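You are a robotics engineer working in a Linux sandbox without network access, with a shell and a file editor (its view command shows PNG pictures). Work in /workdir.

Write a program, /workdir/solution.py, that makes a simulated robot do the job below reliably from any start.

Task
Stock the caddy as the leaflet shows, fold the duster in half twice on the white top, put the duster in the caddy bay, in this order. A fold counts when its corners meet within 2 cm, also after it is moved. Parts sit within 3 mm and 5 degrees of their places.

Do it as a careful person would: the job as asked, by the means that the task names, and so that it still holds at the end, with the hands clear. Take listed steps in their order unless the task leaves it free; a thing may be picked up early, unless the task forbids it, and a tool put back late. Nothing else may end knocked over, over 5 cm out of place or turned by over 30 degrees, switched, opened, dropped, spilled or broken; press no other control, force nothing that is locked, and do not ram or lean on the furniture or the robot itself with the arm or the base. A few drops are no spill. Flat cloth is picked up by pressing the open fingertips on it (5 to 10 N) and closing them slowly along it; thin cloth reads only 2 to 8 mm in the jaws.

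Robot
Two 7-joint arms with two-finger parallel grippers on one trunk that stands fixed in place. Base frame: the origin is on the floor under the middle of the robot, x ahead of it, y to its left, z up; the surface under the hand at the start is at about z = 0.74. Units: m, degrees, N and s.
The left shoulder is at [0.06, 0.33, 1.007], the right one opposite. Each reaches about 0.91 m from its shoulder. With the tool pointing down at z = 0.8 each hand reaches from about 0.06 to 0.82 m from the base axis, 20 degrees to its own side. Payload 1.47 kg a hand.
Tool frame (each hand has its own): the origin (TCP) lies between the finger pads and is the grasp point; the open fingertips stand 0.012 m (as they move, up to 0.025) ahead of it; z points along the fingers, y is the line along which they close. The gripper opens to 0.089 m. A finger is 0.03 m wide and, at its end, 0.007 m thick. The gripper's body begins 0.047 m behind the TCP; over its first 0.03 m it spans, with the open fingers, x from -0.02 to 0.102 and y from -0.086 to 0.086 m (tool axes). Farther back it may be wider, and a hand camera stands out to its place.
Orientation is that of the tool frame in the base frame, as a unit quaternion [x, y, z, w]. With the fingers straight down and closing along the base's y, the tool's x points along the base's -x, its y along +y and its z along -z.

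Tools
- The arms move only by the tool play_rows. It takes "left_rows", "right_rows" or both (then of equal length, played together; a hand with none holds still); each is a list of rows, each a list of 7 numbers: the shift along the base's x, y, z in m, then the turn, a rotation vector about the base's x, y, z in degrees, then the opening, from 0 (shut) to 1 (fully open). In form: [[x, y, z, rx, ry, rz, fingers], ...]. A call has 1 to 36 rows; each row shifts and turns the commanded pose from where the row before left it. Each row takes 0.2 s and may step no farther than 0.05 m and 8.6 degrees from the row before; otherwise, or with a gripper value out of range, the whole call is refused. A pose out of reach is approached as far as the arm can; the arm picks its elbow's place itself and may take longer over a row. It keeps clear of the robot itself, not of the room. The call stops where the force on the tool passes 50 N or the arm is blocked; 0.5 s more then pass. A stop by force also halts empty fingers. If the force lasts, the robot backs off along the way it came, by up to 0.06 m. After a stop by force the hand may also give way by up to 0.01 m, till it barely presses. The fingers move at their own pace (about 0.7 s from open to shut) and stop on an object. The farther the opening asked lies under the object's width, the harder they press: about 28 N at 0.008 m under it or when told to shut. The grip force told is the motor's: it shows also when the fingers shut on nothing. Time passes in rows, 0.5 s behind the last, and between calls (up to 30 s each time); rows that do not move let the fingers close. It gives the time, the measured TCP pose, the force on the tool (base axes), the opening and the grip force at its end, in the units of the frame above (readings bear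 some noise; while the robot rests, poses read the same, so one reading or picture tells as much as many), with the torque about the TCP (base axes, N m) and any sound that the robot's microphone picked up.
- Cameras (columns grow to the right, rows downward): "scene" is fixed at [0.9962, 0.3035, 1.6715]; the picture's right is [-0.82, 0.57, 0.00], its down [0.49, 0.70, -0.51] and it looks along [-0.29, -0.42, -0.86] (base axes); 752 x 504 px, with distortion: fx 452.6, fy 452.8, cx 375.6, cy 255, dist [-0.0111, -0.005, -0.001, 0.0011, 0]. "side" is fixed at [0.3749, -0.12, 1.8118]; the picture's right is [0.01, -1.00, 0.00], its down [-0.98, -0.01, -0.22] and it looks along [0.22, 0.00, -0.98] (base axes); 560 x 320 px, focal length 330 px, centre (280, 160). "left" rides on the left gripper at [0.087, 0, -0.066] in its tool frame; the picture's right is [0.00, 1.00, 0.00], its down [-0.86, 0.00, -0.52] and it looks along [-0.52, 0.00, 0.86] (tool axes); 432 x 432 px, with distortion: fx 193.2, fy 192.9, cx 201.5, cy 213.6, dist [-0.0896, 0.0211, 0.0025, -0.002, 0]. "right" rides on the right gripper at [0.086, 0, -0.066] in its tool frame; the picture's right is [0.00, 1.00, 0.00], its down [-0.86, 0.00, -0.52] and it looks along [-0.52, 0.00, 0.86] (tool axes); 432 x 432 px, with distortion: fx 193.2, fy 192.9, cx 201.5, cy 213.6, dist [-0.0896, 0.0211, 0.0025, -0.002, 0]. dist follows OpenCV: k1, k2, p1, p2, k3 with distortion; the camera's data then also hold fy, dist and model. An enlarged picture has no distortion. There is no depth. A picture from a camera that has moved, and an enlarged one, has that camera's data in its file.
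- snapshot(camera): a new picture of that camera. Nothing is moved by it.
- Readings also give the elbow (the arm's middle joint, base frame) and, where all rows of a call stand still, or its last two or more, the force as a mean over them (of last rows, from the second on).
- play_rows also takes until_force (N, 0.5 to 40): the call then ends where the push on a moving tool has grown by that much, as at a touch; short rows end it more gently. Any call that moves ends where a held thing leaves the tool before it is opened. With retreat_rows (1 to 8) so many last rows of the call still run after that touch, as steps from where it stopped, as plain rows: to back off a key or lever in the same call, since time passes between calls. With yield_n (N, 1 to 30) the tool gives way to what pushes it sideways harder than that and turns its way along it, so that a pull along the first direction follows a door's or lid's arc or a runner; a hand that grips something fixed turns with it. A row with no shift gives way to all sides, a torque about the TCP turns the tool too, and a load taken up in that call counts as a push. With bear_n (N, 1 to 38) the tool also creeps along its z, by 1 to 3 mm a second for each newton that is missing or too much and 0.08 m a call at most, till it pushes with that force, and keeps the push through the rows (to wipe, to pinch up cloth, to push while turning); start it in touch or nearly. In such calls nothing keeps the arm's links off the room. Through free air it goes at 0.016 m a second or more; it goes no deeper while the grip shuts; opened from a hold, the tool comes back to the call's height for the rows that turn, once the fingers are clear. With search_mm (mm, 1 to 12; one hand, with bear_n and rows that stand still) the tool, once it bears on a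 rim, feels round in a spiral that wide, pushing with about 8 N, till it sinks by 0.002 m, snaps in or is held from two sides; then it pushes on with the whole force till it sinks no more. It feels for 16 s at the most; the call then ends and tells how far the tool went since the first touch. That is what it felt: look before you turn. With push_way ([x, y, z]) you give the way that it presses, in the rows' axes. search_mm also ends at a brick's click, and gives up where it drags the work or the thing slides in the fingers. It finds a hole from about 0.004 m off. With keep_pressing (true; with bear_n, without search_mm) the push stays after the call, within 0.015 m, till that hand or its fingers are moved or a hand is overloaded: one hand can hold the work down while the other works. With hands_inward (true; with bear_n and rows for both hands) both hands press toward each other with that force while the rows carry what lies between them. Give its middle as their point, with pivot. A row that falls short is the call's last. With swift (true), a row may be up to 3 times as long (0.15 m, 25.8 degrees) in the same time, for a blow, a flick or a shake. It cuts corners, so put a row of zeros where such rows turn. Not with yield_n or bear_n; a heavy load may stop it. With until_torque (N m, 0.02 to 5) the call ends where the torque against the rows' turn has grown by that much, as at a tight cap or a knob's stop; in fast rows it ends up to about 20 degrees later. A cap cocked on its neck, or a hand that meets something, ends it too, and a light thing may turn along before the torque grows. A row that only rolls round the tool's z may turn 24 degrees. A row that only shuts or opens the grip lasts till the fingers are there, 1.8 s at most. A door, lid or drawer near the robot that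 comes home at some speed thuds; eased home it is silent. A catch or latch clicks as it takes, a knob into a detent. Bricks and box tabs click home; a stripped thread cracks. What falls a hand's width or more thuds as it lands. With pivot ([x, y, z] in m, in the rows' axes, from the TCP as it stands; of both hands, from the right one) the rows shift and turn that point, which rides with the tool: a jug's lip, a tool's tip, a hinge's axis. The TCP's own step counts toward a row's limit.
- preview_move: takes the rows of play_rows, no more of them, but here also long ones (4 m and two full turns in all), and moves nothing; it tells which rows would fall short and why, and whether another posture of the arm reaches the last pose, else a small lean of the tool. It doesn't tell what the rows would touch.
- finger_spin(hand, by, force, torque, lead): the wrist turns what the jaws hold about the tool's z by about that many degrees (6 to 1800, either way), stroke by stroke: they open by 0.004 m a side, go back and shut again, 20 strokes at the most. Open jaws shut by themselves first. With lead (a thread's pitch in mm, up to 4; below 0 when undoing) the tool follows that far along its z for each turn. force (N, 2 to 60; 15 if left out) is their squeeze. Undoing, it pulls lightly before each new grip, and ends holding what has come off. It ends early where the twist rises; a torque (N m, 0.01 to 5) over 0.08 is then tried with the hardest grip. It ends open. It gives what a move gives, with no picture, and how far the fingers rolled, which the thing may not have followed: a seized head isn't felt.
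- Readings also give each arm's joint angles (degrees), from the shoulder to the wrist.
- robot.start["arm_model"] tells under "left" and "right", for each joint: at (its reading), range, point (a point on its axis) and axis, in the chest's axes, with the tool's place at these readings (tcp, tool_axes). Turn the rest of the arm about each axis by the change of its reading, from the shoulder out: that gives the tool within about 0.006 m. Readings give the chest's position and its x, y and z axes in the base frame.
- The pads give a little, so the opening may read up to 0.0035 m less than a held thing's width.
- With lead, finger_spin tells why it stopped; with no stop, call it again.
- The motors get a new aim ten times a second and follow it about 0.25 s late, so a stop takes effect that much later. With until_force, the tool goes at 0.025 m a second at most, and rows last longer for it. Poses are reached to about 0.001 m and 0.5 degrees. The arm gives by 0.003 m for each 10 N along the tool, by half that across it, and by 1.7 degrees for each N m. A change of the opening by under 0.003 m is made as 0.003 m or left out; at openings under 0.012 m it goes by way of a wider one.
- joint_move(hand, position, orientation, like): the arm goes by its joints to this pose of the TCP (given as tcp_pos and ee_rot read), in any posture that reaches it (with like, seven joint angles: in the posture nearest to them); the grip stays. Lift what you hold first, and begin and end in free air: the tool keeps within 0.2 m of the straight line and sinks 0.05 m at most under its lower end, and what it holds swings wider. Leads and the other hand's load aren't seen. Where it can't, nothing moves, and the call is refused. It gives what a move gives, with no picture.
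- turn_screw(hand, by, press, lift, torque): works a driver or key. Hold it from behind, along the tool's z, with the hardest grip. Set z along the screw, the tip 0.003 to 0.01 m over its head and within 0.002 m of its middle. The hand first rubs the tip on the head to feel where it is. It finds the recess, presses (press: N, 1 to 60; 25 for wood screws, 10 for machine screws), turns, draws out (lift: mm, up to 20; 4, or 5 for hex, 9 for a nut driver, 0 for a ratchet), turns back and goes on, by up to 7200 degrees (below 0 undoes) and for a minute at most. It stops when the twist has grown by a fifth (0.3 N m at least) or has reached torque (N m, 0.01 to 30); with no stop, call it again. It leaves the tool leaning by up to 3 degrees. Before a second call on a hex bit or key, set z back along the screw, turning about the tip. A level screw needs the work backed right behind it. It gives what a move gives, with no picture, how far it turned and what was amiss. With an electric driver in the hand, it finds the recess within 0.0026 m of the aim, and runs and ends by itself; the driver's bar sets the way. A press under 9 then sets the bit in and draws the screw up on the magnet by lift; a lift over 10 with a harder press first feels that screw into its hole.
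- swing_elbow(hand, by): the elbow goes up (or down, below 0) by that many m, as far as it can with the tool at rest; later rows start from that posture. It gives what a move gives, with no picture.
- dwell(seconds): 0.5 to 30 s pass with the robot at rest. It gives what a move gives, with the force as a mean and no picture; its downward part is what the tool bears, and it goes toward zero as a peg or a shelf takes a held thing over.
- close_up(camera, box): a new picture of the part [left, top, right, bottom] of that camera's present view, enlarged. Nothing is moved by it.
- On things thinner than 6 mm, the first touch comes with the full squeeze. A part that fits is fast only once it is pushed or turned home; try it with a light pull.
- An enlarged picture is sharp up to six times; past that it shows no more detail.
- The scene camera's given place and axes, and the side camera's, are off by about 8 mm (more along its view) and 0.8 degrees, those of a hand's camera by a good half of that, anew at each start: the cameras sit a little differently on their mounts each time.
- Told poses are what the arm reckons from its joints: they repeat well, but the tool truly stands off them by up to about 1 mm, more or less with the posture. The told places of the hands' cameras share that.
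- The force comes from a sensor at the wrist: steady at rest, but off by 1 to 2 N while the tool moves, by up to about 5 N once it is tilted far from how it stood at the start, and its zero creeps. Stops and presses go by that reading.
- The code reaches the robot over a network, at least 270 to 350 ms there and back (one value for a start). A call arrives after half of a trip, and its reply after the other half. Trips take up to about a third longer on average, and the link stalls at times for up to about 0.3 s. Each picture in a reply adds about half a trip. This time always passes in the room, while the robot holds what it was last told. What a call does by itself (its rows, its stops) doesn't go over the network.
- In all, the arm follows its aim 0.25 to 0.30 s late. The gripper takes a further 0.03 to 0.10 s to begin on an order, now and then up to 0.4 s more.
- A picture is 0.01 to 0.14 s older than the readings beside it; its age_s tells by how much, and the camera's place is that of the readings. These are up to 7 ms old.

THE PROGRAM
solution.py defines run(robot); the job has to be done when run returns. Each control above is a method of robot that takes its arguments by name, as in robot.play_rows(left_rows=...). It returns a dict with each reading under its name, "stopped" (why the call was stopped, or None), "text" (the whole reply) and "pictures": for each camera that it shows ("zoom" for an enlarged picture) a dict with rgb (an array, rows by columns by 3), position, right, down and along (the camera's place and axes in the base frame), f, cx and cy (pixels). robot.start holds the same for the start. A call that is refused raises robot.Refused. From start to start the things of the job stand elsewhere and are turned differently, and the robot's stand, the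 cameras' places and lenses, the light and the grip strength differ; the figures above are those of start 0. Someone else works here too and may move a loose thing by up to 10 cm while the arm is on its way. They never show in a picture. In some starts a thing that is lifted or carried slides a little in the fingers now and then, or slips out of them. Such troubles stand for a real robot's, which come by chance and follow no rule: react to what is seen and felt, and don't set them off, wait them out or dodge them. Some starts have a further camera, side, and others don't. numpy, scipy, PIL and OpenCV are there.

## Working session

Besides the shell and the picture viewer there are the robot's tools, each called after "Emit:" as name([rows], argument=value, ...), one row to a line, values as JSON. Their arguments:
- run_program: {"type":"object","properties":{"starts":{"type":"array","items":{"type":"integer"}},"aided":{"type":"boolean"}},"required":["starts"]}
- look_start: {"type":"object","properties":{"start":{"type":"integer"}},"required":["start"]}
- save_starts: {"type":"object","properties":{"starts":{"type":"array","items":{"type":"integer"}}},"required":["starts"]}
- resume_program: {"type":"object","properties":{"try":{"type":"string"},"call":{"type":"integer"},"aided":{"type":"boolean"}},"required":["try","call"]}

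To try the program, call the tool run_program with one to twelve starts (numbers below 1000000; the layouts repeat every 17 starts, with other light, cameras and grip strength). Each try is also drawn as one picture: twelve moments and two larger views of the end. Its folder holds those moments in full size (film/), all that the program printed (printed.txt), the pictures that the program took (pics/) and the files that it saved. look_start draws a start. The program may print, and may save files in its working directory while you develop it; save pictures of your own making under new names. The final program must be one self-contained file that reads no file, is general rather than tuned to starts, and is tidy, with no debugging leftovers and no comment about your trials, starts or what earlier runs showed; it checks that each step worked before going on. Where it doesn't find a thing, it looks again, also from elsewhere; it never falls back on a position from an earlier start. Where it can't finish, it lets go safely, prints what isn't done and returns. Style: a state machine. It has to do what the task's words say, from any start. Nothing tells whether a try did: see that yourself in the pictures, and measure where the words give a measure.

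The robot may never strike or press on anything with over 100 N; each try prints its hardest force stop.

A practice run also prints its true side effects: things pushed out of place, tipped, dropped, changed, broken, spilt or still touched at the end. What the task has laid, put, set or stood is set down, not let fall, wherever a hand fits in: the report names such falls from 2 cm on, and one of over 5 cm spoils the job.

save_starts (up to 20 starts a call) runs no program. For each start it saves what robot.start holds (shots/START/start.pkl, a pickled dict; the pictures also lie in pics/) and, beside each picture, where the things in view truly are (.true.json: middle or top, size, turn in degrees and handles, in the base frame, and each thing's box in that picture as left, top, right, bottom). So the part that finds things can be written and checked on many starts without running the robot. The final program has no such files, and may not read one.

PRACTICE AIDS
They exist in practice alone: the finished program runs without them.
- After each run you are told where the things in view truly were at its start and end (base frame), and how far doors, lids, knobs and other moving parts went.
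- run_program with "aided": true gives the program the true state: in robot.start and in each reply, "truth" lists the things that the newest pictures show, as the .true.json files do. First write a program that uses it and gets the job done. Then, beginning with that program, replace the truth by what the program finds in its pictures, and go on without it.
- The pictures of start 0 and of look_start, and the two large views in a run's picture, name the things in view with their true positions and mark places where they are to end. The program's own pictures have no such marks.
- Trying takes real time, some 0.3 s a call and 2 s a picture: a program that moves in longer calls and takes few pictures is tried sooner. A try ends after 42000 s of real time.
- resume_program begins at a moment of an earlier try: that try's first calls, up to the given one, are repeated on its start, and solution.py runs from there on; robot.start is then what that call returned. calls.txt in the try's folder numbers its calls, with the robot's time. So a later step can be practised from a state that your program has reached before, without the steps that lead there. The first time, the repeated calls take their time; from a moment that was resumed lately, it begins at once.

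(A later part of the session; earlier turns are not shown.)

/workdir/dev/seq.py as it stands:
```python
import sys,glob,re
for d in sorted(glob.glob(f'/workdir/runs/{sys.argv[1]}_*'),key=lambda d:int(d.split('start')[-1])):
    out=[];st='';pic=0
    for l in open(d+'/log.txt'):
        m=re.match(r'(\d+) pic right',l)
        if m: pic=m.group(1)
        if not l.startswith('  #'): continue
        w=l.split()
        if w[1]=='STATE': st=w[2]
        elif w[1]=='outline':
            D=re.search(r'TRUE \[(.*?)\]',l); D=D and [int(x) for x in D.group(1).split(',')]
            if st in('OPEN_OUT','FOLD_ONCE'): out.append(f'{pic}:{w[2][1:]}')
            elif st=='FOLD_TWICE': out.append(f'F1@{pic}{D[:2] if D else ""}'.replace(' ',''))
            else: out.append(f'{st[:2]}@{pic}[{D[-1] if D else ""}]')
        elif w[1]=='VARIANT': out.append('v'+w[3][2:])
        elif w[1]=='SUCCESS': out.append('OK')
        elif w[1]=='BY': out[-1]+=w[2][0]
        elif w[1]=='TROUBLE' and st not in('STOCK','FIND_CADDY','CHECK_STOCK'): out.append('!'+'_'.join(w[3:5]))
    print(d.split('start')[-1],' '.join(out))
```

Emit:
run_program(starts=[4,6,12,13,14,15,16,21,23,25,26,28], aided=true)

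```text
start 4: the program ran to its end; ended at 1880 s after 758 calls; force stops 0; side effects: none; picture: runs/043_start4/film.png
truly, at the start (base frame, m): spare capacitor middle [0.636, -0.142, 0.766], turned -112.0 degrees; spare capacitor middle [0.608, -0.211, 0.766], turned -108.0 degrees; spare capacitor middle [0.57, -0.075, 0.766], turned -87.0 degrees; spare capacitor middle [0.752, -0.113, 0.766], turned -59.0 degrees; spare capacitor middle [0.695, -0.098, 0.766], turned -87.0 degrees; spare bearing middle [0.571, -0.146, 0.745], turned -111.0 degrees; spare bearing middle [0.701, -0.045, 0.745], turned -53.0 degrees; spare bearing middle [0.632, -0.068, 0.745], turned -124.0 degrees; rubber bobbin middle [0.562, 0.015, 0.753], turned -125.0 degrees; rubber bobbin middle [0.689, -0.184, 0.753], turned -107.0 degrees; duster middle [0.671, 0.211, 0.761], its own corners [[0.72, 0.25, 0.741], [0.786, 0.159, 0.742], [0.646, 0.246, 0.792], [0.588, 0.315, 0.744]], 22% lying open; white top top [0.845, -0.065, 0.74], turned -90.0 degrees; caddy bay top [0.649, -0.375, 0.746], turned -90.0 degrees; wooden caddy middle [0.71, -0.375, 0.769], turned -90.0 degrees
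truly, at the end (base frame, m): spare capacitor middle [0.859, -0.328, 0.772], turned -120.0 degrees; spare capacitor middle [0.859, -0.424, 0.772], turned -115.0 degrees; spare capacitor middle [0.859, -0.471, 0.772], turned -99.0 degrees; spare capacitor middle [0.859, -0.375, 0.772], turned -66.0 degrees; spare capacitor middle [0.858, -0.279, 0.772], turned -98.0 degrees; spare bearing middle [0.8, -0.279, 0.773], turned -126.0 degrees; spare bearing middle [0.801, -0.328, 0.773], turned -68.0 degrees; spare bearing middle [0.8, -0.376, 0.773], turned -137.0 degrees; rubber bobbin middle [0.801, -0.472, 0.781], turned -144.0 degrees; rubber bobbin middle [0.801, -0.423, 0.781], turned -113.0 degrees; duster middle [0.684, 0.081, 0.743], its own corners [[0.54, 0.256, 0.741], [0.785, 0.203, 0.742], [0.762, -0.022, 0.744], [0.523, -0.074, 0.741]], 82% lying open; white top top [0.845, -0.065, 0.74], turned -90.0 degrees; caddy bay top [0.651, -0.376, 0.746], turned -90.0 degrees; wooden caddy middle [0.712, -0.376, 0.769], turned -90.0 degrees
FOLD_ONCE: the duster slipped out of the fingers
Not done: the duster is not folded twice and in the bay.

start 6: the program ran to its end; ended at 2025 s after 791 calls; force stops 0; side effects: none; picture: runs/043_start6/film.png
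truly, at the start (base frame, m): spare capacitor middle [0.542, -0.207, 0.766], turned -85.0 degrees; spare capacitor middle [0.588, -0.213, 0.766], turned -94.0 degrees; spare capacitor middle [0.668, -0.069, 0.766], turned -91.0 degrees; spare capacitor middle [0.686, 0.042, 0.766], turned -109.0 degrees; spare capacitor middle [0.692, -0.143, 0.766], turned -90.0 degrees; spare bearing middle [0.584, -0.136, 0.745], turned -94.0 degrees; spare bearing middle [0.642, -0.127, 0.745], turned -71.0 degrees; spare bearing middle [0.702, -0.014, 0.745], turned -74.0 degrees; rubber bobbin middle [0.587, -0.027, 0.753], turned -70.0 degrees; rubber bobbin middle [0.656, -0.2, 0.753], turned -76.0 degrees; duster middle [0.671, 0.211, 0.761], its own corners [[0.72, 0.25, 0.741], [0.786, 0.159, 0.742], [0.646, 0.246, 0.792], [0.588, 0.315, 0.744]], 22% lying open; white top top [0.845, -0.065, 0.74], turned -90.0 degrees; caddy bay top [0.649, -0.375, 0.746], turned -90.0 degrees
truly, at the end (base frame, m): spare capacitor middle [0.858, -0.375, 0.772], turned -94.0 degrees; spare capacitor middle [0.859, -0.423, 0.772], turned -100.0 degrees; spare capacitor middle [0.858, -0.328, 0.772], turned -103.0 degrees; spare capacitor middle [0.858, -0.279, 0.772], turned -125.0 degrees; spare capacitor middle [0.859, -0.471, 0.772], turned -96.0 degrees; spare bearing middle [0.799, -0.279, 0.773], turned -105.0 degrees; spare bearing middle [0.8, -0.327, 0.773], turned -78.0 degrees; spare bearing middle [0.8, -0.375, 0.773], turned -84.0 degrees; rubber bobbin middle [0.8, -0.423, 0.781], turned -81.0 degrees; rubber bobbin middle [0.8, -0.471, 0.781], turned -82.0 degrees; duster middle [0.664, 0.01, 0.743], its own corners [[0.701, 0.145, 0.743], [0.513, 0.156, 0.741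], [0.532, -0.17, 0.741], [0.728, -0.125, 0.744]], 76% lying open; white top top [0.845, -0.065, 0.74], turned -90.0 degrees; caddy bay top [0.651, -0.376, 0.746], turned -90.0 degrees; wooden caddy middle [0.712, -0.376, 0.769], turned -90.0 degrees
Not done: the duster is not folded twice and in the bay.

start 12: the program ran to its end; ended at 2014 s after 802 calls; force stops 0; side effects: none; picture: runs/043_start12/film.png
truly, at the start (base frame, m): spare capacitor middle [0.626, -0.135, 0.766], turned -100.0 degrees; spare capacitor middle [0.628, -0.212, 0.766], turned -128.0 degrees; spare capacitor middle [0.555, -0.073, 0.766], turned -95.0 degrees; spare capacitor middle [0.648, -0.006, 0.766], turned -81.0 degrees; spare capacitor middle [0.695, -0.151, 0.766], turned -104.0 degrees; spare bearing middle [0.534, -0.127, 0.745], turned -100.0 degrees; spare bearing middle [0.745, -0.012, 0.745], turned -65.0 degrees; spare bearing middle [0.631, -0.071, 0.745], turned -94.0 degrees; rubber bobbin middle [0.561, -0.013, 0.753], turned -84.0 degrees; rubber bobbin middle [0.768, -0.165, 0.753], turned -124.0 degrees; duster middle [0.671, 0.211, 0.761], its own corners [[0.72, 0.25, 0.741], [0.786, 0.159, 0.742], [0.646, 0.246, 0.792], [0.588, 0.315, 0.744]], 22% lying open; white top top [0.845, -0.065, 0.74], turned -90.0 degrees; caddy bay top [0.649, -0.375, 0.746], turned -90.0 degrees
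truly, at the end (base frame, m): spare capacitor middle [0.857, -0.279, 0.772], turned -109.0 degrees; spare capacitor middle [0.857, -0.471, 0.772], turned -135.0 degrees; spare capacitor middle [0.858, -0.375, 0.772], turned -108.0 degrees; spare capacitor middle [0.857, -0.327, 0.772], turned -95.0 degrees; spare capacitor middle [0.857, -0.423, 0.772], turned -111.0 degrees; spare bearing middle [0.799, -0.279, 0.773], turned -110.0 degrees; spare bearing middle [0.799, -0.326, 0.773], turned -76.0 degrees; spare bearing middle [0.799, -0.375, 0.773], turned -108.0 degrees; rubber bobbin middle [0.799, -0.423, 0.781], turned -103.0 degrees; rubber bobbin middle [0.799, -0.472, 0.781], turned -133.0 degrees; duster middle [0.681, 0.079, 0.745], its own corners [[0.787, 0.145, 0.75], [0.566, 0.167, 0.748], [0.483, -0.028, 0.741], [0.781, -0.083, 0.77]], 70% lying open; white top top [0.845, -0.065, 0.74], turned -90.0 degrees; caddy bay top [0.65, -0.375, 0.746], turned -90.0 degrees; wooden caddy middle [0.711, -0.375, 0.769], turned -90.0 degrees
in bay 846.0
FOLD_ONCE: something slipped out of the fingers
Not done: the duster is not folded twice and in the bay.

start 13: the program ran to its end; ended at 2281 s after 884 calls; force stops 0; side effects: none; picture: runs/043_start13/film.png
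truly, at the start (base frame, m): spare capacitor middle [0.55, -0.203, 0.766], turned -97.0 degrees; spare capacitor middle [0.642, -0.153, 0.766], turned -94.0 degrees; spare capacitor middle [0.526, -0.056, 0.766], turned -86.0 degrees; spare capacitor middle [0.688, 0.065, 0.766], turned -92.0 degrees; spare capacitor middle [0.758, -0.186, 0.766], turned -87.0 degrees; spare bearing middle [0.572, -0.149, 0.745], turned -81.0 degrees; spare bearing middle [0.757, -0.111, 0.745], turned -69.0 degrees; spare bearing middle [0.651, -0.095, 0.745], turned -98.0 degrees; rubber bobbin middle [0.576, 0.038, 0.753], turned -71.0 degrees; rubber bobbin middle [0.697, -0.164, 0.753], turned -87.0 degrees; duster middle [0.671, 0.211, 0.761], its own corners [[0.72, 0.25, 0.741], [0.786, 0.159, 0.742], [0.646, 0.246, 0.792], [0.588, 0.315, 0.744]], 22% lying open; white top top [0.845, -0.065, 0.74], turned -90.0 degrees; caddy bay top [0.649, -0.375, 0.746], turned -90.0 degrees; wooden caddy middle [0.71, -0.375, 0.769], turned -90.0 degrees
truly, at the end (base frame, m): spare capacitor middle [0.858, -0.471, 0.772], turned -106.0 degrees; spare capacitor middle [0.858, -0.423, 0.772], turned -101.0 degrees; spare capacitor middle [0.857, -0.279, 0.772], turned -101.0 degrees; spare capacitor middle [0.858, -0.375, 0.772], turned -109.0 degrees; spare capacitor middle [0.858, -0.327, 0.772], turned -94.0 degrees; spare bearing middle [0.8, -0.279, 0.773], turned -91.0 degrees; spare bearing middle [0.8, -0.375, 0.773], turned -76.0 degrees; spare bearing middle [0.8, -0.327, 0.773], turned -107.0 degrees; rubber bobbin middle [0.799, -0.423, 0.781], turned -85.0 degrees; rubber bobbin middle [0.8, -0.471, 0.781], turned -97.0 degrees; duster middle [0.666, 0.01, 0.744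], its own corners [[0.702, -0.143, 0.752], [0.532, -0.159, 0.746], [0.509, 0.172, 0.741], [0.717, 0.129, 0.742]], 75% lying open; white top top [0.845, -0.065, 0.74], turned -90.0 degrees; caddy bay top [0.65, -0.375, 0.746], turned -90.0 degrees; wooden caddy middle [0.711, -0.375, 0.769], turned -90.0 degrees
in bay 1539.9
Not done: the duster is not folded twice and in the bay.

start 14: the program ran to its end; ended at 2285 s after 895 calls; force stops 0; side effects: none; picture: runs/043_start14/film.png
truly, at the start (base frame, m): spare capacitor middle [0.552, -0.203, 0.766], turned -100.0 degrees; spare capacitor middle [0.628, -0.201, 0.766], turned -102.0 degrees; spare capacitor middle [0.653, -0.119, 0.766], turned -87.0 degrees; spare capacitor middle [0.656, 0.033, 0.766], turned -95.0 degrees; spare capacitor middle [0.713, -0.129, 0.766], turned -98.0 degrees; spare bearing middle [0.582, -0.145, 0.745], turned -76.0 degrees; spare bearing middle [0.719, -0.061, 0.745], turned -113.0 degrees; spare bearing middle [0.657, -0.068, 0.745], turned -64.0 degrees; rubber bobbin middle [0.568, -0.008, 0.753], turned -118.0 degrees; rubber bobbin middle [0.698, -0.202, 0.753], turned -98.0 degrees; duster middle [0.671, 0.211, 0.761], its own corners [[0.72, 0.25, 0.741], [0.786, 0.159, 0.742], [0.646, 0.246, 0.792], [0.588, 0.315, 0.744]], 22% lying open; white top top [0.845, -0.065, 0.74], turned -90.0 degrees; caddy bay top [0.649, -0.375, 0.746], turned -90.0 degrees
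truly, at the end (base frame, m): spare capacitor middle [0.857, -0.471, 0.772], turned -110.0 degrees; spare capacitor middle [0.857, -0.326, 0.772], turned -111.0 degrees; spare capacitor middle [0.858, -0.423, 0.772], turned -97.0 degrees; spare capacitor middle [0.857, -0.278, 0.772], turned -112.0 degrees; spare capacitor middle [0.857, -0.375, 0.772], turned -105.0 degrees; spare bearing middle [0.799, -0.278, 0.773], turned -85.0 degrees; spare bearing middle [0.799, -0.375, 0.773], turned -137.0 degrees; spare bearing middle [0.799, -0.327, 0.773], turned -77.0 degrees; rubber bobbin middle [0.799, -0.471, 0.781], turned -135.0 degrees; rubber bobbin middle [0.799, -0.422, 0.781], turned -105.0 degrees; duster middle [0.742, 0.175, 0.747], its own corners [[0.569, 0.152, 0.741], [0.772, 0.375, 0.759], [0.634, 0.174, 0.742], [0.826, -0.01, 0.745]], 52% lying open; white top top [0.845, -0.065, 0.74], turned -90.0 degrees; caddy bay top [0.65, -0.375, 0.746], turned -90.0 degrees; wooden caddy middle [0.711, -0.375, 0.769], turned -90.0 degrees
STOCK: something slipped out of the fingers
in bay 1425.2
Not done: the duster is not folded twice and in the bay.

start 15: the program ran to its end; ended at 2238 s after 873 calls; force stops 0; side effects: none; picture: runs/043_start15/film.png
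truly, at the start (base frame, m): spare capacitor middle [0.549, -0.18, 0.766], turned -81.0 degrees; spare capacitor middle [0.623, -0.212, 0.766], turned -97.0 degrees; spare capacitor middle [0.572, -0.08, 0.766], turned -71.0 degrees; spare capacitor middle [0.648, -0.065, 0.766], turned -79.0 degrees; spare capacitor middle [0.717, -0.15, 0.766], turned -108.0 degrees; spare bearing middle [0.539, -0.13, 0.745], turned -90.0 degrees; spare bearing middle [0.646, -0.133, 0.745], turned -81.0 degrees; spare bearing middle [0.736, 0.015, 0.745], turned -97.0 degrees; rubber bobbin middle [0.547, -0.019, 0.753], turned -89.0 degrees; rubber bobbin middle [0.784, -0.167, 0.753], turned -115.0 degrees; duster middle [0.671, 0.211, 0.761], its own corners [[0.72, 0.25, 0.741], [0.786, 0.159, 0.742], [0.646, 0.246, 0.792], [0.588, 0.315, 0.744]], 22% lying open; white top top [0.845, -0.065, 0.74], turned -90.0 degrees; caddy bay top [0.649, -0.375, 0.746], turned -90.0 degrees
truly, at the end (base frame, m): spare capacitor middle [0.857, -0.278, 0.772], turned -87.0 degrees; spare capacitor middle [0.856, -0.326, 0.772], turned -101.0 degrees; spare capacitor middle [0.857, -0.375, 0.772], turned -82.0 degrees; spare capacitor middle [0.857, -0.423, 0.772], turned -93.0 degrees; spare capacitor middle [0.857, -0.47, 0.772], turned -113.0 degrees; spare bearing middle [0.798, -0.326, 0.773], turned -104.0 degrees; spare bearing middle [0.799, -0.278, 0.773], turned -89.0 degrees; spare bearing middle [0.799, -0.374, 0.773], turned -108.0 degrees; rubber bobbin middle [0.799, -0.422, 0.781], turned -106.0 degrees; rubber bobbin middle [0.799, -0.471, 0.781], turned -122.0 degrees; duster middle [0.689, -0.006, 0.745], its own corners [[0.535, -0.019, 0.741], [0.54, 0.123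, 0.741], [0.8, 0.14, 0.742], [0.693, -0.085, 0.754]], 59% lying open; white top top [0.845, -0.065, 0.74], turned -90.0 degrees; caddy bay top [0.65, -0.375, 0.746], turned -90.0 degrees; wooden caddy middle [0.71, -0.375, 0.769], turned -90.0 degrees
STOCK: something slipped out of the fingers
FOLD_TWICE: the duster was no longer where it had been seen
FOLD_TWICE: the duster was no longer where it had been seen
FOLD_TWICE: the duster was no longer where it had been seen
Not done: the duster is not folded twice and in the bay.

start 16: the program ran to its end; ended at 1887 s after 731 calls; force stops 0; side effects: none; picture: runs/043_start16/film.png
truly, at the start (base frame, m): spare capacitor middle [0.656, -0.096, 0.766], turned -75.0 degrees; spare capacitor middle [0.649, -0.203, 0.766], turned -90.0 degrees; spare capacitor middle [0.693, -0.012, 0.766], turned -108.0 degrees; spare capacitor middle [0.675, 0.042, 0.766], turned -58.0 degrees; spare capacitor middle [0.707, -0.139, 0.766], turned -62.0 degrees; spare bearing middle [0.555, -0.141, 0.745], turned -88.0 degrees; spare bearing middle [0.62, -0.151, 0.745], turned -77.0 degrees; spare bearing middle [0.719, -0.071, 0.745], turned -111.0 degrees; rubber bobbin middle [0.588, -0.086, 0.753], turned -58.0 degrees; rubber bobbin middle [0.81, -0.178, 0.753], turned -115.0 degrees; duster middle [0.671, 0.211, 0.761], its own corners [[0.72, 0.25, 0.741], [0.786, 0.159, 0.742], [0.646, 0.246, 0.792], [0.588, 0.315, 0.744]], 22% lying open; white top top [0.845, -0.065, 0.74], turned -90.0 degrees; caddy bay top [0.649, -0.375, 0.746], turned -90.0 degrees; wooden caddy middle [0.71, -0.375, 0.769], turned -90.0 degrees
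truly, at the end (base frame, m): spare capacitor middle [0.858, -0.327, 0.772], turned -86.0 degrees; spare capacitor middle [0.858, -0.375, 0.772], turned -97.0 degrees; spare capacitor middle [0.858, -0.423, 0.772], turned -117.0 degrees; spare capacitor middle [0.858, -0.278, 0.772], turned -75.0 degrees; spare capacitor middle [0.858, -0.471, 0.772], turned -69.0 degrees; spare bearing middle [0.8, -0.278, 0.773], turned -104.0 degrees; spare bearing middle [0.8, -0.374, 0.773], turned -84.0 degrees; spare bearing middle [0.8, -0.326, 0.773], turned -127.0 degrees; rubber bobbin middle [0.8, -0.47, 0.781], turned -66.0 degrees; rubber bobbin middle [0.8, -0.422, 0.781], turned -121.0 degrees; duster middle [0.675, 0.018, 0.743], its own corners [[0.698, -0.141, 0.75], [0.709, 0.17, 0.743], [0.534, 0.184, 0.749], [0.538, -0.139, 0.75]], 76% lying open; white top top [0.845, -0.065, 0.74], turned -90.0 degrees; caddy bay top [0.651, -0.375, 0.746], turned -90.0 degrees; wooden caddy middle [0.711, -0.375, 0.769], turned -90.0 degrees
STOCK: the fingers did not close on the part
FOLD_ONCE: something slipped out of the fingers
Not done: the duster is not folded twice and in the bay.

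start 21: the program ran to its end; ended at 1908 s after 752 calls; force stops 0; side effects: none; picture: runs/043_start21/film.png
truly, at the start (base frame, m): spare capacitor middle [0.636, -0.142, 0.766], turned -112.0 degrees; spare capacitor middle [0.608, -0.211, 0.766], turned -108.0 degrees; spare capacitor middle [0.57, -0.075, 0.766], turned -87.0 degrees; spare capacitor middle [0.752, -0.113, 0.766], turned -59.0 degrees; spare capacitor middle [0.695, -0.098, 0.766], turned -87.0 degrees; spare bearing middle [0.571, -0.146, 0.745], turned -111.0 degrees; spare bearing middle [0.701, -0.045, 0.745], turned -53.0 degrees; spare bearing middle [0.632, -0.068, 0.745], turned -124.0 degrees; rubber bobbin middle [0.562, 0.015, 0.753], turned -125.0 degrees; rubber bobbin middle [0.689, -0.184, 0.753], turned -107.0 degrees; duster middle [0.671, 0.211, 0.761], its own corners [[0.72, 0.25, 0.741], [0.786, 0.159, 0.742], [0.646, 0.246, 0.792], [0.588, 0.315, 0.744]], 22% lying open; white top top [0.845, -0.065, 0.74], turned -90.0 degrees; caddy bay top [0.649, -0.375, 0.746], turned -90.0 degrees
truly, at the end (base frame, m): spare capacitor middle [0.857, -0.327, 0.772], turned -120.0 degrees; spare capacitor middle [0.857, -0.423, 0.772], turned -117.0 degrees; spare capacitor middle [0.857, -0.375, 0.772], turned -99.0 degrees; spare capacitor middle [0.857, -0.471, 0.772], turned -63.0 degrees; spare capacitor middle [0.857, -0.278, 0.772], turned -98.0 degrees; spare bearing middle [0.799, -0.278, 0.773], turned -125.0 degrees; spare bearing middle [0.799, -0.326, 0.773], turned -68.0 degrees; spare bearing middle [0.799, -0.374, 0.773], turned -135.0 degrees; rubber bobbin middle [0.799, -0.471, 0.781], turned -144.0 degrees; rubber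 bobbin middle [0.799, -0.422, 0.781], turned -110.0 degrees; duster middle [0.69, -0.009, 0.745], its own corners [[0.597, -0.185, 0.741], [0.574, 0.145, 0.741], [0.662, 0.163, 0.748], [0.663, -0.159, 0.751]], 57% lying open; white top top [0.845, -0.065, 0.74], turned -90.0 degrees; caddy bay top [0.65, -0.375, 0.746], turned -90.0 degrees; wooden caddy middle [0.71, -0.375, 0.769], turned -90.0 degrees
STOCK: a part was no longer where it had been seen
FOLD_TWICE: the fingers did not get hold of the duster
FOLD_ONCE: something slipped out of the fingers
Not done: the duster is not folded twice and in the bay.

start 23: the program ran to its end; ended at 2075 s after 869 calls; force stops 0; side effects: none; picture: runs/043_start23/film.png
truly, at the start (base frame, m): spare capacitor middle [0.542, -0.207, 0.766], turned -85.0 degrees; spare capacitor middle [0.588, -0.213, 0.766], turned -94.0 degrees; spare capacitor middle [0.668, -0.069, 0.766], turned -91.0 degrees; spare capacitor middle [0.686, 0.042, 0.766], turned -109.0 degrees; spare capacitor middle [0.692, -0.143, 0.766], turned -90.0 degrees; spare bearing middle [0.584, -0.136, 0.745], turned -94.0 degrees; spare bearing middle [0.642, -0.127, 0.745], turned -71.0 degrees; spare bearing middle [0.702, -0.014, 0.745], turned -74.0 degrees; rubber bobbin middle [0.587, -0.027, 0.753], turned -70.0 degrees; rubber bobbin middle [0.656, -0.2, 0.753], turned -76.0 degrees; duster middle [0.671, 0.211, 0.761], its own corners [[0.72, 0.25, 0.741], [0.786, 0.159, 0.742], [0.646, 0.246, 0.792], [0.588, 0.315, 0.744]], 22% lying open; white top top [0.845, -0.065, 0.74], turned -90.0 degrees; caddy bay top [0.649, -0.375, 0.746], turned -90.0 degrees
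truly, at the end (base frame, m): spare capacitor middle [0.857, -0.424, 0.772], turned -96.0 degrees; spare capacitor middle [0.857, -0.472, 0.772], turned -99.0 degrees; spare capacitor middle [0.857, -0.375, 0.772], turned -104.0 degrees; spare capacitor middle [0.857, -0.28, 0.772], turned -125.0 degrees; spare capacitor middle [0.857, -0.327, 0.772], turned -97.0 degrees; spare bearing middle [0.799, -0.279, 0.773], turned -105.0 degrees; spare bearing middle [0.799, -0.327, 0.773], turned -79.0 degrees; spare bearing middle [0.799, -0.375, 0.773], turned -85.0 degrees; rubber bobbin middle [0.799, -0.422, 0.781], turned -83.0 degrees; rubber bobbin middle [0.799, -0.471, 0.781], turned -84.0 degrees; duster middle [0.689, 0.009, 0.743], its own corners [[0.563, 0.168, 0.741], [0.692, 0.144, 0.756], [0.657, -0.142, 0.743], [0.583, -0.166, 0.741]], 63% lying open; white top top [0.845, -0.065, 0.74], turned -90.0 degrees; caddy bay top [0.65, -0.375, 0.746], turned -90.0 degrees; wooden caddy middle [0.71, -0.375, 0.769], turned -90.0 degrees
in bay 704.1
Not done: the duster is not folded twice and in the bay.

start 25: the program ran to its end; ended at 2074 s after 815 calls; force stops 0; side effects: none; picture: runs/043_start25/film.png
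truly, at the start (base frame, m): spare capacitor middle [0.588, -0.136, 0.766], turned -88.0 degrees; spare capacitor middle [0.623, -0.209, 0.766], turned -94.0 degrees; spare capacitor middle [0.583, -0.075, 0.766], turned -66.0 degrees; spare capacitor middle [0.655, -0.052, 0.766], turned -114.0 degrees; spare capacitor middle [0.739, -0.106, 0.766], turned -76.0 degrees; spare bearing middle [0.534, -0.13, 0.745], turned -76.0 degrees; spare bearing middle [0.717, -0.041, 0.745], turned -115.0 degrees; spare bearing middle [0.748, 0.026, 0.745], turned -65.0 degrees; rubber bobbin middle [0.541, 0.033, 0.753], turned -64.0 degrees; rubber bobbin middle [0.757, -0.169, 0.753], turned -66.0 degrees; duster middle [0.671, 0.211, 0.761], its own corners [[0.72, 0.25, 0.741], [0.786, 0.159, 0.742], [0.646, 0.246, 0.792], [0.588, 0.315, 0.744]], 22% lying open; white top top [0.845, -0.065, 0.74], turned -90.0 degrees; caddy bay top [0.649, -0.375, 0.746], turned -90.0 degrees
truly, at the end (base frame, m): spare capacitor middle [0.857, -0.28, 0.772], turned -98.0 degrees; spare capacitor middle [0.857, -0.376, 0.772], turned -101.0 degrees; spare capacitor middle [0.857, -0.424, 0.772], turned -77.0 degrees; spare capacitor middle [0.857, -0.472, 0.772], turned -123.0 degrees; spare capacitor middle [0.857, -0.327, 0.772], turned -84.0 degrees; spare bearing middle [0.799, -0.328, 0.773], turned -88.0 degrees; spare bearing middle [0.799, -0.376, 0.773], turned -131.0 degrees; spare bearing middle [0.799, -0.279, 0.773], turned -77.0 degrees; rubber bobbin middle [0.799, -0.423, 0.781], turned -79.0 degrees; rubber bobbin middle [0.799, -0.472, 0.781], turned -74.0 degrees; duster middle [0.77, 0.021, 0.75], its own corners [[0.772, -0.18, 0.751], [0.729, -0.038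, 0.741], [0.813, 0.224, 0.747], [0.754, -0.041, 0.762]], 32% lying open; white top top [0.845, -0.065, 0.74], turned -90.0 degrees; caddy bay top [0.65, -0.375, 0.746], turned -90.0 degrees; wooden caddy middle [0.71, -0.375, 0.769], turned -90.0 degrees
in bay 1073.7
Not done: the duster is not folded twice and in the bay.

start 26: the program ran to its end; ended at 2012 s after 810 calls; force stops 0; side effects: none; picture: runs/043_start26/film.png
truly, at the start (base frame, m): spare capacitor middle [0.556, -0.219, 0.766], turned -99.0 degrees; spare capacitor middle [0.62, -0.219, 0.766], turned -94.0 degrees; spare capacitor middle [0.706, -0.058, 0.766], turned -105.0 degrees; spare capacitor middle [0.63, -0.08, 0.766], turned -93.0 degrees; spare capacitor middle [0.81, -0.203, 0.766], turned -104.0 degrees; spare bearing middle [0.554, -0.125, 0.745], turned -76.0 degrees; spare bearing middle [0.753, -0.141, 0.745], turned -80.0 degrees; spare bearing middle [0.656, -0.144, 0.745], turned -94.0 degrees; rubber bobbin middle [0.595, -0.02, 0.753], turned -90.0 degrees; rubber bobbin middle [0.685, -0.212, 0.753], turned -97.0 degrees; duster middle [0.671, 0.211, 0.761], its own corners [[0.72, 0.25, 0.741], [0.786, 0.159, 0.742], [0.646, 0.246, 0.792], [0.588, 0.315, 0.744]], 22% lying open; white top top [0.845, -0.065, 0.74], turned -90.0 degrees; caddy bay top [0.649, -0.375, 0.746], turned -90.0 degrees; wooden caddy middle [0.71, -0.375, 0.769], turned -90.0 degrees
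truly, at the end (base frame, m): spare capacitor middle [0.857, -0.423, 0.772], turned -152.0 degrees; spare capacitor middle [0.857, -0.471, 0.772], turned -145.0 degrees; spare capacitor middle [0.856, -0.279, 0.772], turned -118.0 degrees; spare capacitor middle [0.857, -0.375, 0.772], turned -107.0 degrees; spare capacitor middle [0.857, -0.326, 0.772], turned -83.0 degrees; spare bearing middle [0.799, -0.278, 0.773], turned -89.0 degrees; spare bearing middle [0.799, -0.375, 0.773], turned -86.0 degrees; spare bearing middle [0.799, -0.326, 0.773], turned -103.0 degrees; rubber bobbin middle [0.799, -0.47, 0.781], turned -105.0 degrees; rubber bobbin middle [0.798, -0.423, 0.781], turned -33.0 degrees; duster middle [0.758, 0.046, 0.749], its own corners [[0.812, -0.059, 0.762], [0.752, -0.085, 0.741], [0.67, 0.045, 0.744], [0.79, 0.225, 0.755]], 33% lying open; white top top [0.845, -0.065, 0.74], turned -90.0 degrees; caddy bay top [0.65, -0.375, 0.746], turned -90.0 degrees; wooden caddy middle [0.71, -0.375, 0.769], turned -90.0 degrees
STOCK: the held part was not made out
STOCK: a part was no longer where it had been seen
STOW: the fingers did not get hold of all layers
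STOW: the fingers did not get hold of all layers
Not done: the duster is not folded twice and in the bay.

start 28: the program ran to its end; ended at 2184 s after 875 calls; force stops 0; side effects: none; picture: runs/043_start28/film.png
truly, at the start (base frame, m): spare capacitor middle [0.596, -0.123, 0.766], turned -112.0 degrees; spare capacitor middle [0.619, -0.211, 0.766], turned -123.0 degrees; spare capacitor middle [0.541, -0.205, 0.766], turned -72.0 degrees; spare capacitor middle [0.664, 0.048, 0.766], turned -122.0 degrees; spare capacitor middle [0.733, -0.141, 0.766], turned -78.0 degrees; spare bearing middle [0.534, -0.131, 0.745], turned -95.0 degrees; spare bearing middle [0.728, -0.028, 0.745], turned -54.0 degrees; spare bearing middle [0.654, -0.125, 0.745], turned -88.0 degrees; rubber bobbin middle [0.645, -0.041, 0.753], turned -110.0 degrees; rubber bobbin middle [0.72, -0.203, 0.753], turned -109.0 degrees; duster middle [0.671, 0.211, 0.761], its own corners [[0.72, 0.25, 0.741], [0.786, 0.159, 0.742], [0.646, 0.246, 0.792], [0.588, 0.315, 0.744]], 22% lying open; white top top [0.845, -0.065, 0.74], turned -90.0 degrees; caddy bay top [0.649, -0.375, 0.746], turned -90.0 degrees; wooden caddy middle [0.71, -0.375, 0.769], turned -90.0 degrees
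truly, at the end (base frame, m): spare capacitor middle [0.857, -0.279, 0.772], turned -123.0 degrees; spare capacitor middle [0.858, -0.423, 0.772], turned -131.0 degrees; spare capacitor middle [0.858, -0.471, 0.772], turned -146.0 degrees; spare capacitor middle [0.858, -0.327, 0.772], turned -139.0 degrees; spare capacitor middle [0.857, -0.375, 0.772], turned -84.0 degrees; spare bearing middle [0.799, -0.326, 0.773], turned -107.0 degrees; spare bearing middle [0.8, -0.375, 0.773], turned -73.0 degrees; spare bearing middle [0.799, -0.278, 0.773], turned -101.0 degrees; rubber bobbin middle [0.799, -0.422, 0.781], turned -120.0 degrees; rubber bobbin middle [0.8, -0.471, 0.781], turned -115.0 degrees; duster middle [0.716, 0.084, 0.745], its own corners [[0.777, 0.272, 0.76], [0.662, -0.009, 0.751], [0.63, -0.111, 0.741], [0.568, 0.215, 0.741]], 63% lying open; white top top [0.845, -0.065, 0.74], turned -90.0 degrees; caddy bay top [0.65, -0.375, 0.746], turned -90.0 degrees; wooden caddy middle [0.711, -0.375, 0.769], turned -90.0 degrees
STOCK: something slipped out of the fingers
STOCK: something slipped out of the fingers
FOLD_TWICE: the fingers did not get hold of the duster
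in bay 1652.8
Not done: the duster is not folded twice and in the bay.
```

```bash
cd /workdir/dev; sed -i "s/        elif w\[1\]=='BY'/        elif w[1]=='VARIANT': out.append('v'+w[3][2:])\n        elif w[1]=='SUCCESS': out.append('OK')\n        elif w[1]=='BY'/" seq.py; python3 seq.py 043
```

```text
4 201:.21D 232:.59P 254:.85E !duster_slipped 277:.18D 308:.58P 330:.78E 350:.76E 370:.76E 390:.77E 410:.78 F1@429[5,6] v078 TU@450[29] ST@460[30] ST@469[30] CH@485[121]D 500:.25D 531:.34D 571:.81E 591:.76E 611:.78 F1@630[8,8] v064 TU@651[118]D 682:.69E 707:.52D 738:.56P
6 201:.21D 232:.54D 263:.41D 294:.25D 325:.66D 356:.36D 396:.68E 423:.76 F1@442[40,142] v05 TU@468[61] ST@477[60] ST@486[62] CH@502[162]D 533:.28D 564:.46D 595:.54P 620:.46D 651:.67D 682:.7D 713:.82E 733:.76E 753:.76E 773:.77E
12 184:.21D 215:.75P 242:.72E 262:.64E 282:.74E 302:.75 F1@321[44,162] v078 TU@342[99] ST@351[96] ST@360[102] CH@376[110] OK 378:.26D 409:.2D 445:.45D 476:.42D 507:.45D 538:.74E 558:.76 F1@577[19,156] v078 TU@598[121]D 638:.3D 678:.44D 709:.51D 740:.65E 760:.78D !slipped_out 773:.17D
13 187:.21D 218:.65E 240:.77 F1@259[2,7] v036 TU@285[35] ST@294[35]D 334:.27D 365:.8E 385:.77 F1@404[5,10] v078 TU@425[32]D 456:.42D 487:.51D 518:.85E 538:.78 F1@557[7,9] v078 TU@578[31] ST@588[34] ST@596[31] ST@604[34] CH@620[31] OK 622:.28D 637:.26D 677:.35D 722:.45D 753:.33D 784:.53D 815:.47D 846:.8E 866:.76E
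14 209:.21D 240:.59D 271:.42D 302:.33D 333:.67E 358:.78 F1@377[6,8] v036 TU@403[30] ST@412[30]D 443:.51P 465:.78E 485:.77E 505:.76 F1@524[26,164] v05 TU@550[77] ST@558[70] ST@567[70] CH@583[64] OK 585:.25D 600:.18D 631:.44D 662:.34D 693:.34D 724:.38D 760:.38D 791:.57E 811:.75 F1@830[47,153] v078 TU@861[152]D
15 193:.21D 224:.43D 255:.73E 275:.77E 295:.74 F1@314[158,158] v064 TU@345[190]D 376:.35D 407:.54D 438:.43D 469:.53D 500:.39D 531:.71E 551:.76 F1@570[18,44] v036 !duster_was F1@581[18,44] v078 !duster_was F1@592[18,44] v036 !duster_was 603:.51D 643:.43D 674:.64E 694:.76 F1@713[3,36] v05 TU@739[85] ST@748[81]D 773:.24D 804:.43D 844:.38D
16 218:.21D 249:.47D !slipped_out 283:.25D 314:.46P 336:.36D 376:.96E 396:.74D 427:.6D 458:.51D 489:.3D 520:.81E 540:.76E 560:.76 F1@579[20,159] v064 TU@600[114]D 631:.62P 653:.82E 673:.76E 693:.77E 713:.75E
21 189:.21D 220:.44D 251:.68E 276:.79 F1@295[100,147] v036 !fingers_did F1@321[102,147]D 361:.61D 392:.44D 423:.64D 454:.33D 485:.71E 505:.7D 536:.66E 556:.72D 587:.51P !slipped_out 607:.24D 638:.47D 678:.63E 698:.53D 734:.68E
23 193:.21D 224:.82E 249:.78 F1@268[3,5] v05 TU@294[38] ST@303[37] ST@312[36] ST@320[38] CH@336[53] OK 338:.27D 354:.23D 385:.3D 416:.61E 436:.51D 467:.4D 507:.8E 527:.76 F1@546[18,142] v078 TU@567[80] ST@576[73] ST@585[73] ST@593[73] ST@601[73] ST@609[73] ST@617[73] ST@625[73]D 656:.22D 687:.44D 718:.61E 740:.67D 771:.46D 802:.59E 822:.76E 846:.84E
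25 179:.21D 210:.85E 230:.77 F1@249[3,9] v036 TU@275[30] ST@285[29]D 325:.71D 356:.78E 376:.77 F1@395[4,20] v036 TU@426[37] ST@436[37] ST@445[38] CH@461[36] OK 463:.29D 478:.24D 509:.35D 540:.54D 571:.71E 591:.73E 611:.7D 655:.94E 675:.79E 695:.65E 715:.5D 755:.46D 786:.4D
26 220:.21D 251:.81E 271:.67E 291:.76 F1@310[7,14] v036 TU@341[147]D 372:.58D 403:.58P 425:.61D 456:.38D 487:.79E 507:.75E 527:.77E 547:.77E 567:.76 F1@586[2,17] v05 TU@607[29] ST@616[29] ST@625[25] !fingers_did ST@637[25] !fingers_did 649:.24D 680:.47P 702:.78E 722:.76E 742:.84 F1@761[67,108]E 781:.6D
28 240:.21D 271:.44D 302:.6E 324:.77 F1@348[41,161] v05 !fingers_did F1@374[43,163]D 414:.79E 434:.65D 474:.5D 505:.57P 527:.76D 558:.81E 578:.76E 598:.78 F1@617[6,11] v05 TU@643[52] ST@652[52] ST@661[46] ST@669[43] CH@685[43] OK 687:.28D 702:.26D 733:.74E 753:.67D 784:.5P 806:.42D 837:.45D
```

```bash
cd /workdir/dev; ls; wc -l *.py; cat go mk
```

```text
base.py
caddy.py
cam.py
cloth.py
dbg.py
e1.py
e2.py
e3.py
e4.py
e5.py
fe.py
fold.py
go
ins.py
lg
ll
main.py
mk
mont.py
off.py
parts.py
r0.py
r1.py
res.py
rig.py
seq.py
show
stock.py
t1.py
t2.py
t3.py
t4.py
t5.py
t6.py
t7.py
t8.py
tc.py
tc2.py
x1.py
x10.py
x11.py
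x12.py
x13.py
x14.py
x15.py
x16.py
x17.py
x18.py
x19.py
x2.py
x3.py
x4.py
x5.py
x6.py
x7.py
x8.py
x9.py
    61 base.py
   153 caddy.py
   153 cam.py
   121 cloth.py
    44 dbg.py
    19 e1.py
    14 e2.py
    25 e3.py
    32 e4.py
    22 e5.py
    18 fe.py
   377 fold.py
     9 ins.py
   212 main.py
    15 mont.py
    24 off.py
   226 parts.py
     1 r0.py
    44 r1.py
   102 res.py
   176 rig.py
    19 seq.py
   504 stock.py
    52 t1.py
    27 t2.py
    13 t3.py
    10 t4.py
    22 t5.py
    19 t6.py
    18 t7.py
    15 t8.py
     6 tc.py
     7 tc2.py
    17 x1.py
    20 x10.py
    17 x11.py
    18 x12.py
    13 x13.py
    13 x14.py
    15 x15.py
    14 x16.py
    18 x17.py
    17 x18.py
    12 x19.py
    19 x2.py
    20 x3.py
    15 x4.py
    19 x5.py
    16 x6.py
    15 x7.py
    21 x8.py
    23 x9.py
  2882 total
#!/bin/bash
# go start call STATE limit
cd /workdir/dev; echo "RESUME = ($1, $2, '$3'); LIMIT = ${4:-8}; AGAIN = ${5:-0}" > r0.py
./mk base.py cam.py caddy.py parts.py rig.py stock.py cloth.py fold.py main.py dbg.py res.py r0.py r1.py
#!/bin/bash
cd /workdir/dev; cat "$@" > ../solution.py; python3 -m py_compile ../solution.py && date
```

```bash
cd /workdir/dev; cat cloth.py
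```

```text
# ---------------------------------------------------------------- seeing the duster

SQUARE = 0.336

Edge = collections.namedtuple("Edge", "middle along inward length")
Tip = collections.namedtuple("Tip", "point way merit")
Box = collections.namedtuple("Box", "middle yaw size outer lack")


def is_yellow(view):
    return view.yellow > 0.17


class Outline:
    """The duster's silhouette on a level; its area is zero if the views do not show it."""

    def __init__(self, views, level):
        self.views, self.level, self.plan = views, level, Plan([0.3, -0.7], [1.1, 0.6], 0.002)
        cover, self.seen = self.plan.mean(views, level, is_yellow)
        labels, _ = ndimage.label(cover > 0.5)
        sizes = np.bincount(labels.ravel())[1:] * self.plan.step ** 2
        self.area = sizes.max(initial=0.0) * (sizes.max(initial=0.0) > 0.005)
        if self.area:
            mask = ndimage.binary_fill_holes(labels == sizes.argmax() + 1)
            self.whole = bool(self.seen[ndimage.binary_dilation(mask, iterations=2)].all())
            self.middle = at_height(self.plan.xy[mask].mean(0), 0.0)
            inside, outside = ndimage.distance_transform_edt(mask), ndimage.distance_transform_edt(~mask)
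            self.depths = ndimage.gaussian_filter(np.where(mask, inside - 0.5, 0.5 - outside), 0.7) * self.plan.step
            cells = max(cv2.findContours(mask.astype(np.uint8), cv2.RETR_EXTERNAL, cv2.CHAIN_APPROX_NONE)[0], key=len)
            self.rim = np.pad(self.plan.place(cells[:, 0, ::-1]), ((0, 0), (0, 1)))

    def depth(self, points):
        """How far points lie within the outline; below zero outside it."""
        points = np.asarray(points, float)
        return self.plan.read(self.depths, points.reshape(-1, 3)).reshape(points.shape[:-1])

    def span(self, point, way):
        """Where a line through the point first enters the outline and last leaves it."""
        steps = np.arange(-0.4, 0.4, 0.0005)
        inside = steps[self.depth(point + steps[:, None] * way) > 0]
        return np.array([inside[0], inside[-1]]) if len(inside) else np.zeros(2)

    def vertices(self, tolerance):
        hull = cv2.convexHull(self.rim[:, :2].astype(np.float32))
        return np.pad(cv2.approxPolyDP(hull, tolerance, True)[:, 0].astype(float), ((0, 0), (0, 1)))

    def full_edges(self):
        """The straight stretches that are as long as a side of the duster and have square ends."""
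        vertices = self.vertices(0.012)
        for a, b in zip(vertices, np.roll(vertices, 1, 0)):
            middle, along, half = (a + b) / 2, unit(b - a), math.dist(a, b) / 2
            if half < 0.1:
                continue
            for reach in (0.016, 0.009, 0.006):
                inward = np.cross(along, UP) * np.sign(np.cross(along, UP) @ (self.middle - middle))
                s, t = (self.rim - middle) @ along, (self.rim - middle) @ inward
                near = (np.abs(t) < reach) & (np.abs(s) < half - 0.012)
                if near.sum() > 20:
                    slope, offset = np.polyfit(s[near], t[near], 1)
                    middle, along = middle + offset * inward, unit(along + slope * inward)
            middle = middle - inward * self.plan.step / 2
            first, second = (self.span(middle + d * inward, along) for d in (0.018, 0.048))
            ends = 1.6 * first - 0.6 * second
            edge = Edge(middle + ends.mean() * along, along, inward, ends[1] - ends[0])
            line = edge.middle + np.linspace(-0.45, 0.45, 30)[:, None] * edge.length * along
            if (abs(edge.length - SQUARE + 0.01) < 0.035 and np.abs(first - second).max() < 0.012
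                    and np.abs(self.depth(line)).max() < 0.02):
                yield edge

    def crisp(self, edge):
        """Whether the outline fills both corners at the ends of an edge."""
        corners = edge.middle + np.outer((-0.5, 0.5), edge.along) * edge.length
        note("crisp", self.depth(corners).round(4))
        return self.depth(corners).min() > -0.006

    def box(self):
        """The rectangle that fits the outline, the size of the one that holds it all, and how far the rim falls short."""
        middle, _, yaw = cv2.minAreaRect(self.rim[:, :2].astype(np.float32) * 1000)

        def local(p):
            return (self.rim[:, :2] - p[:2]) @ turn([0, 0, p[2]])[:2, :2]

        start = np.array([*np.divide(middle, 1000), wrap(yaw, 90), 0, 0])
        start[3:] = np.ptp(local(start), axis=0) / 2
        scale = np.array([0.001, 0.001, 0.5, 0.001, 0.001])
        fit, off = robust_fit(lambda p: (np.abs(local(p)) - p[3:]).max(1), start, scale, start, 30 * scale, 0.003)
        return Box(at_height(fit, 0.0), fit[2], 2 * fit[3:] + self.plan.step, 2 * start[3:] + self.plan.step, -off.min())

    def tips(self):
        """The points that stand out, each with the way it points and how much it looks like a free, flat corner."""
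        light = np.log(self.plan.mean(self.views, self.level, lambda view: view.light)[0] + 0.02)
        creases = np.hypot(*np.gradient(ndimage.gaussian_filter(light, 0.7)))
        rings = self.rim[:, None, None] + np.array([0.016, 0.032, 0.05])[:, None, None] * spokes(48)
        inside = self.depth(rings) > 0
        shares = inside.mean(2)
        sharpness = ndimage.gaussian_filter1d(shares.mean(1), 1.0, mode="wrap")
        found = []
        for i in np.flatnonzero((sharpness == ndimage.minimum_filter1d(sharpness, 25, mode="wrap")) & (sharpness < 0.44)):
            away = np.linalg.norm(self.plan.xy - self.rim[i, :2], axis=-1)
            patch = (away < 0.06) & (self.depths > 0.006)
            if patch.sum() > 20 and self.seen[away < 0.012].all():
                rough, stubby = np.sqrt(np.mean(creases[patch] ** 2)), max(0.135 - math.dist(self.rim[i], self.middle), 0)
                merit = 1 - 4 * np.abs(shares[i] - 0.25).mean() - 8 * rough - 10 * stubby
                found.append(Tip(self.rim[i], unit(self.rim[i] - rings[i][inside[i]].mean(0)), merit))
        return sorted(found, key=lambda tip: -tip.merit)

    def foothold(self, target, closing, gap, margin):
        """The place nearest to the target at which both open fingertips stand on the duster, or None."""
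        places = Plan(target - 0.07, target + 0.07, 0.002).at(0.0).reshape(-1, 3)
        places = places[np.minimum(*(self.depth(places + s * gap * closing) for s in (0.5, -0.5))) > margin]
        return places[np.linalg.norm(places - target, axis=1).argmin()] if len(places) else None

    def agreement(self, view, place):
        """The share of the surroundings of a place in which a newer view shows the duster where this outline has it."""
        points = Plan(place - 0.09, place + 0.09, 0.004).at(self.level)
        depth = self.depth(points)
        telling = view.clear(points) & (np.abs(depth) > 0.008) & (np.abs(depth) < 0.035)
        same = (view.sample(is_yellow(view).astype(np.float32), points) > 0.5) == (depth > 0)
        return same[telling].mean() if telling.any() else 1.0
```

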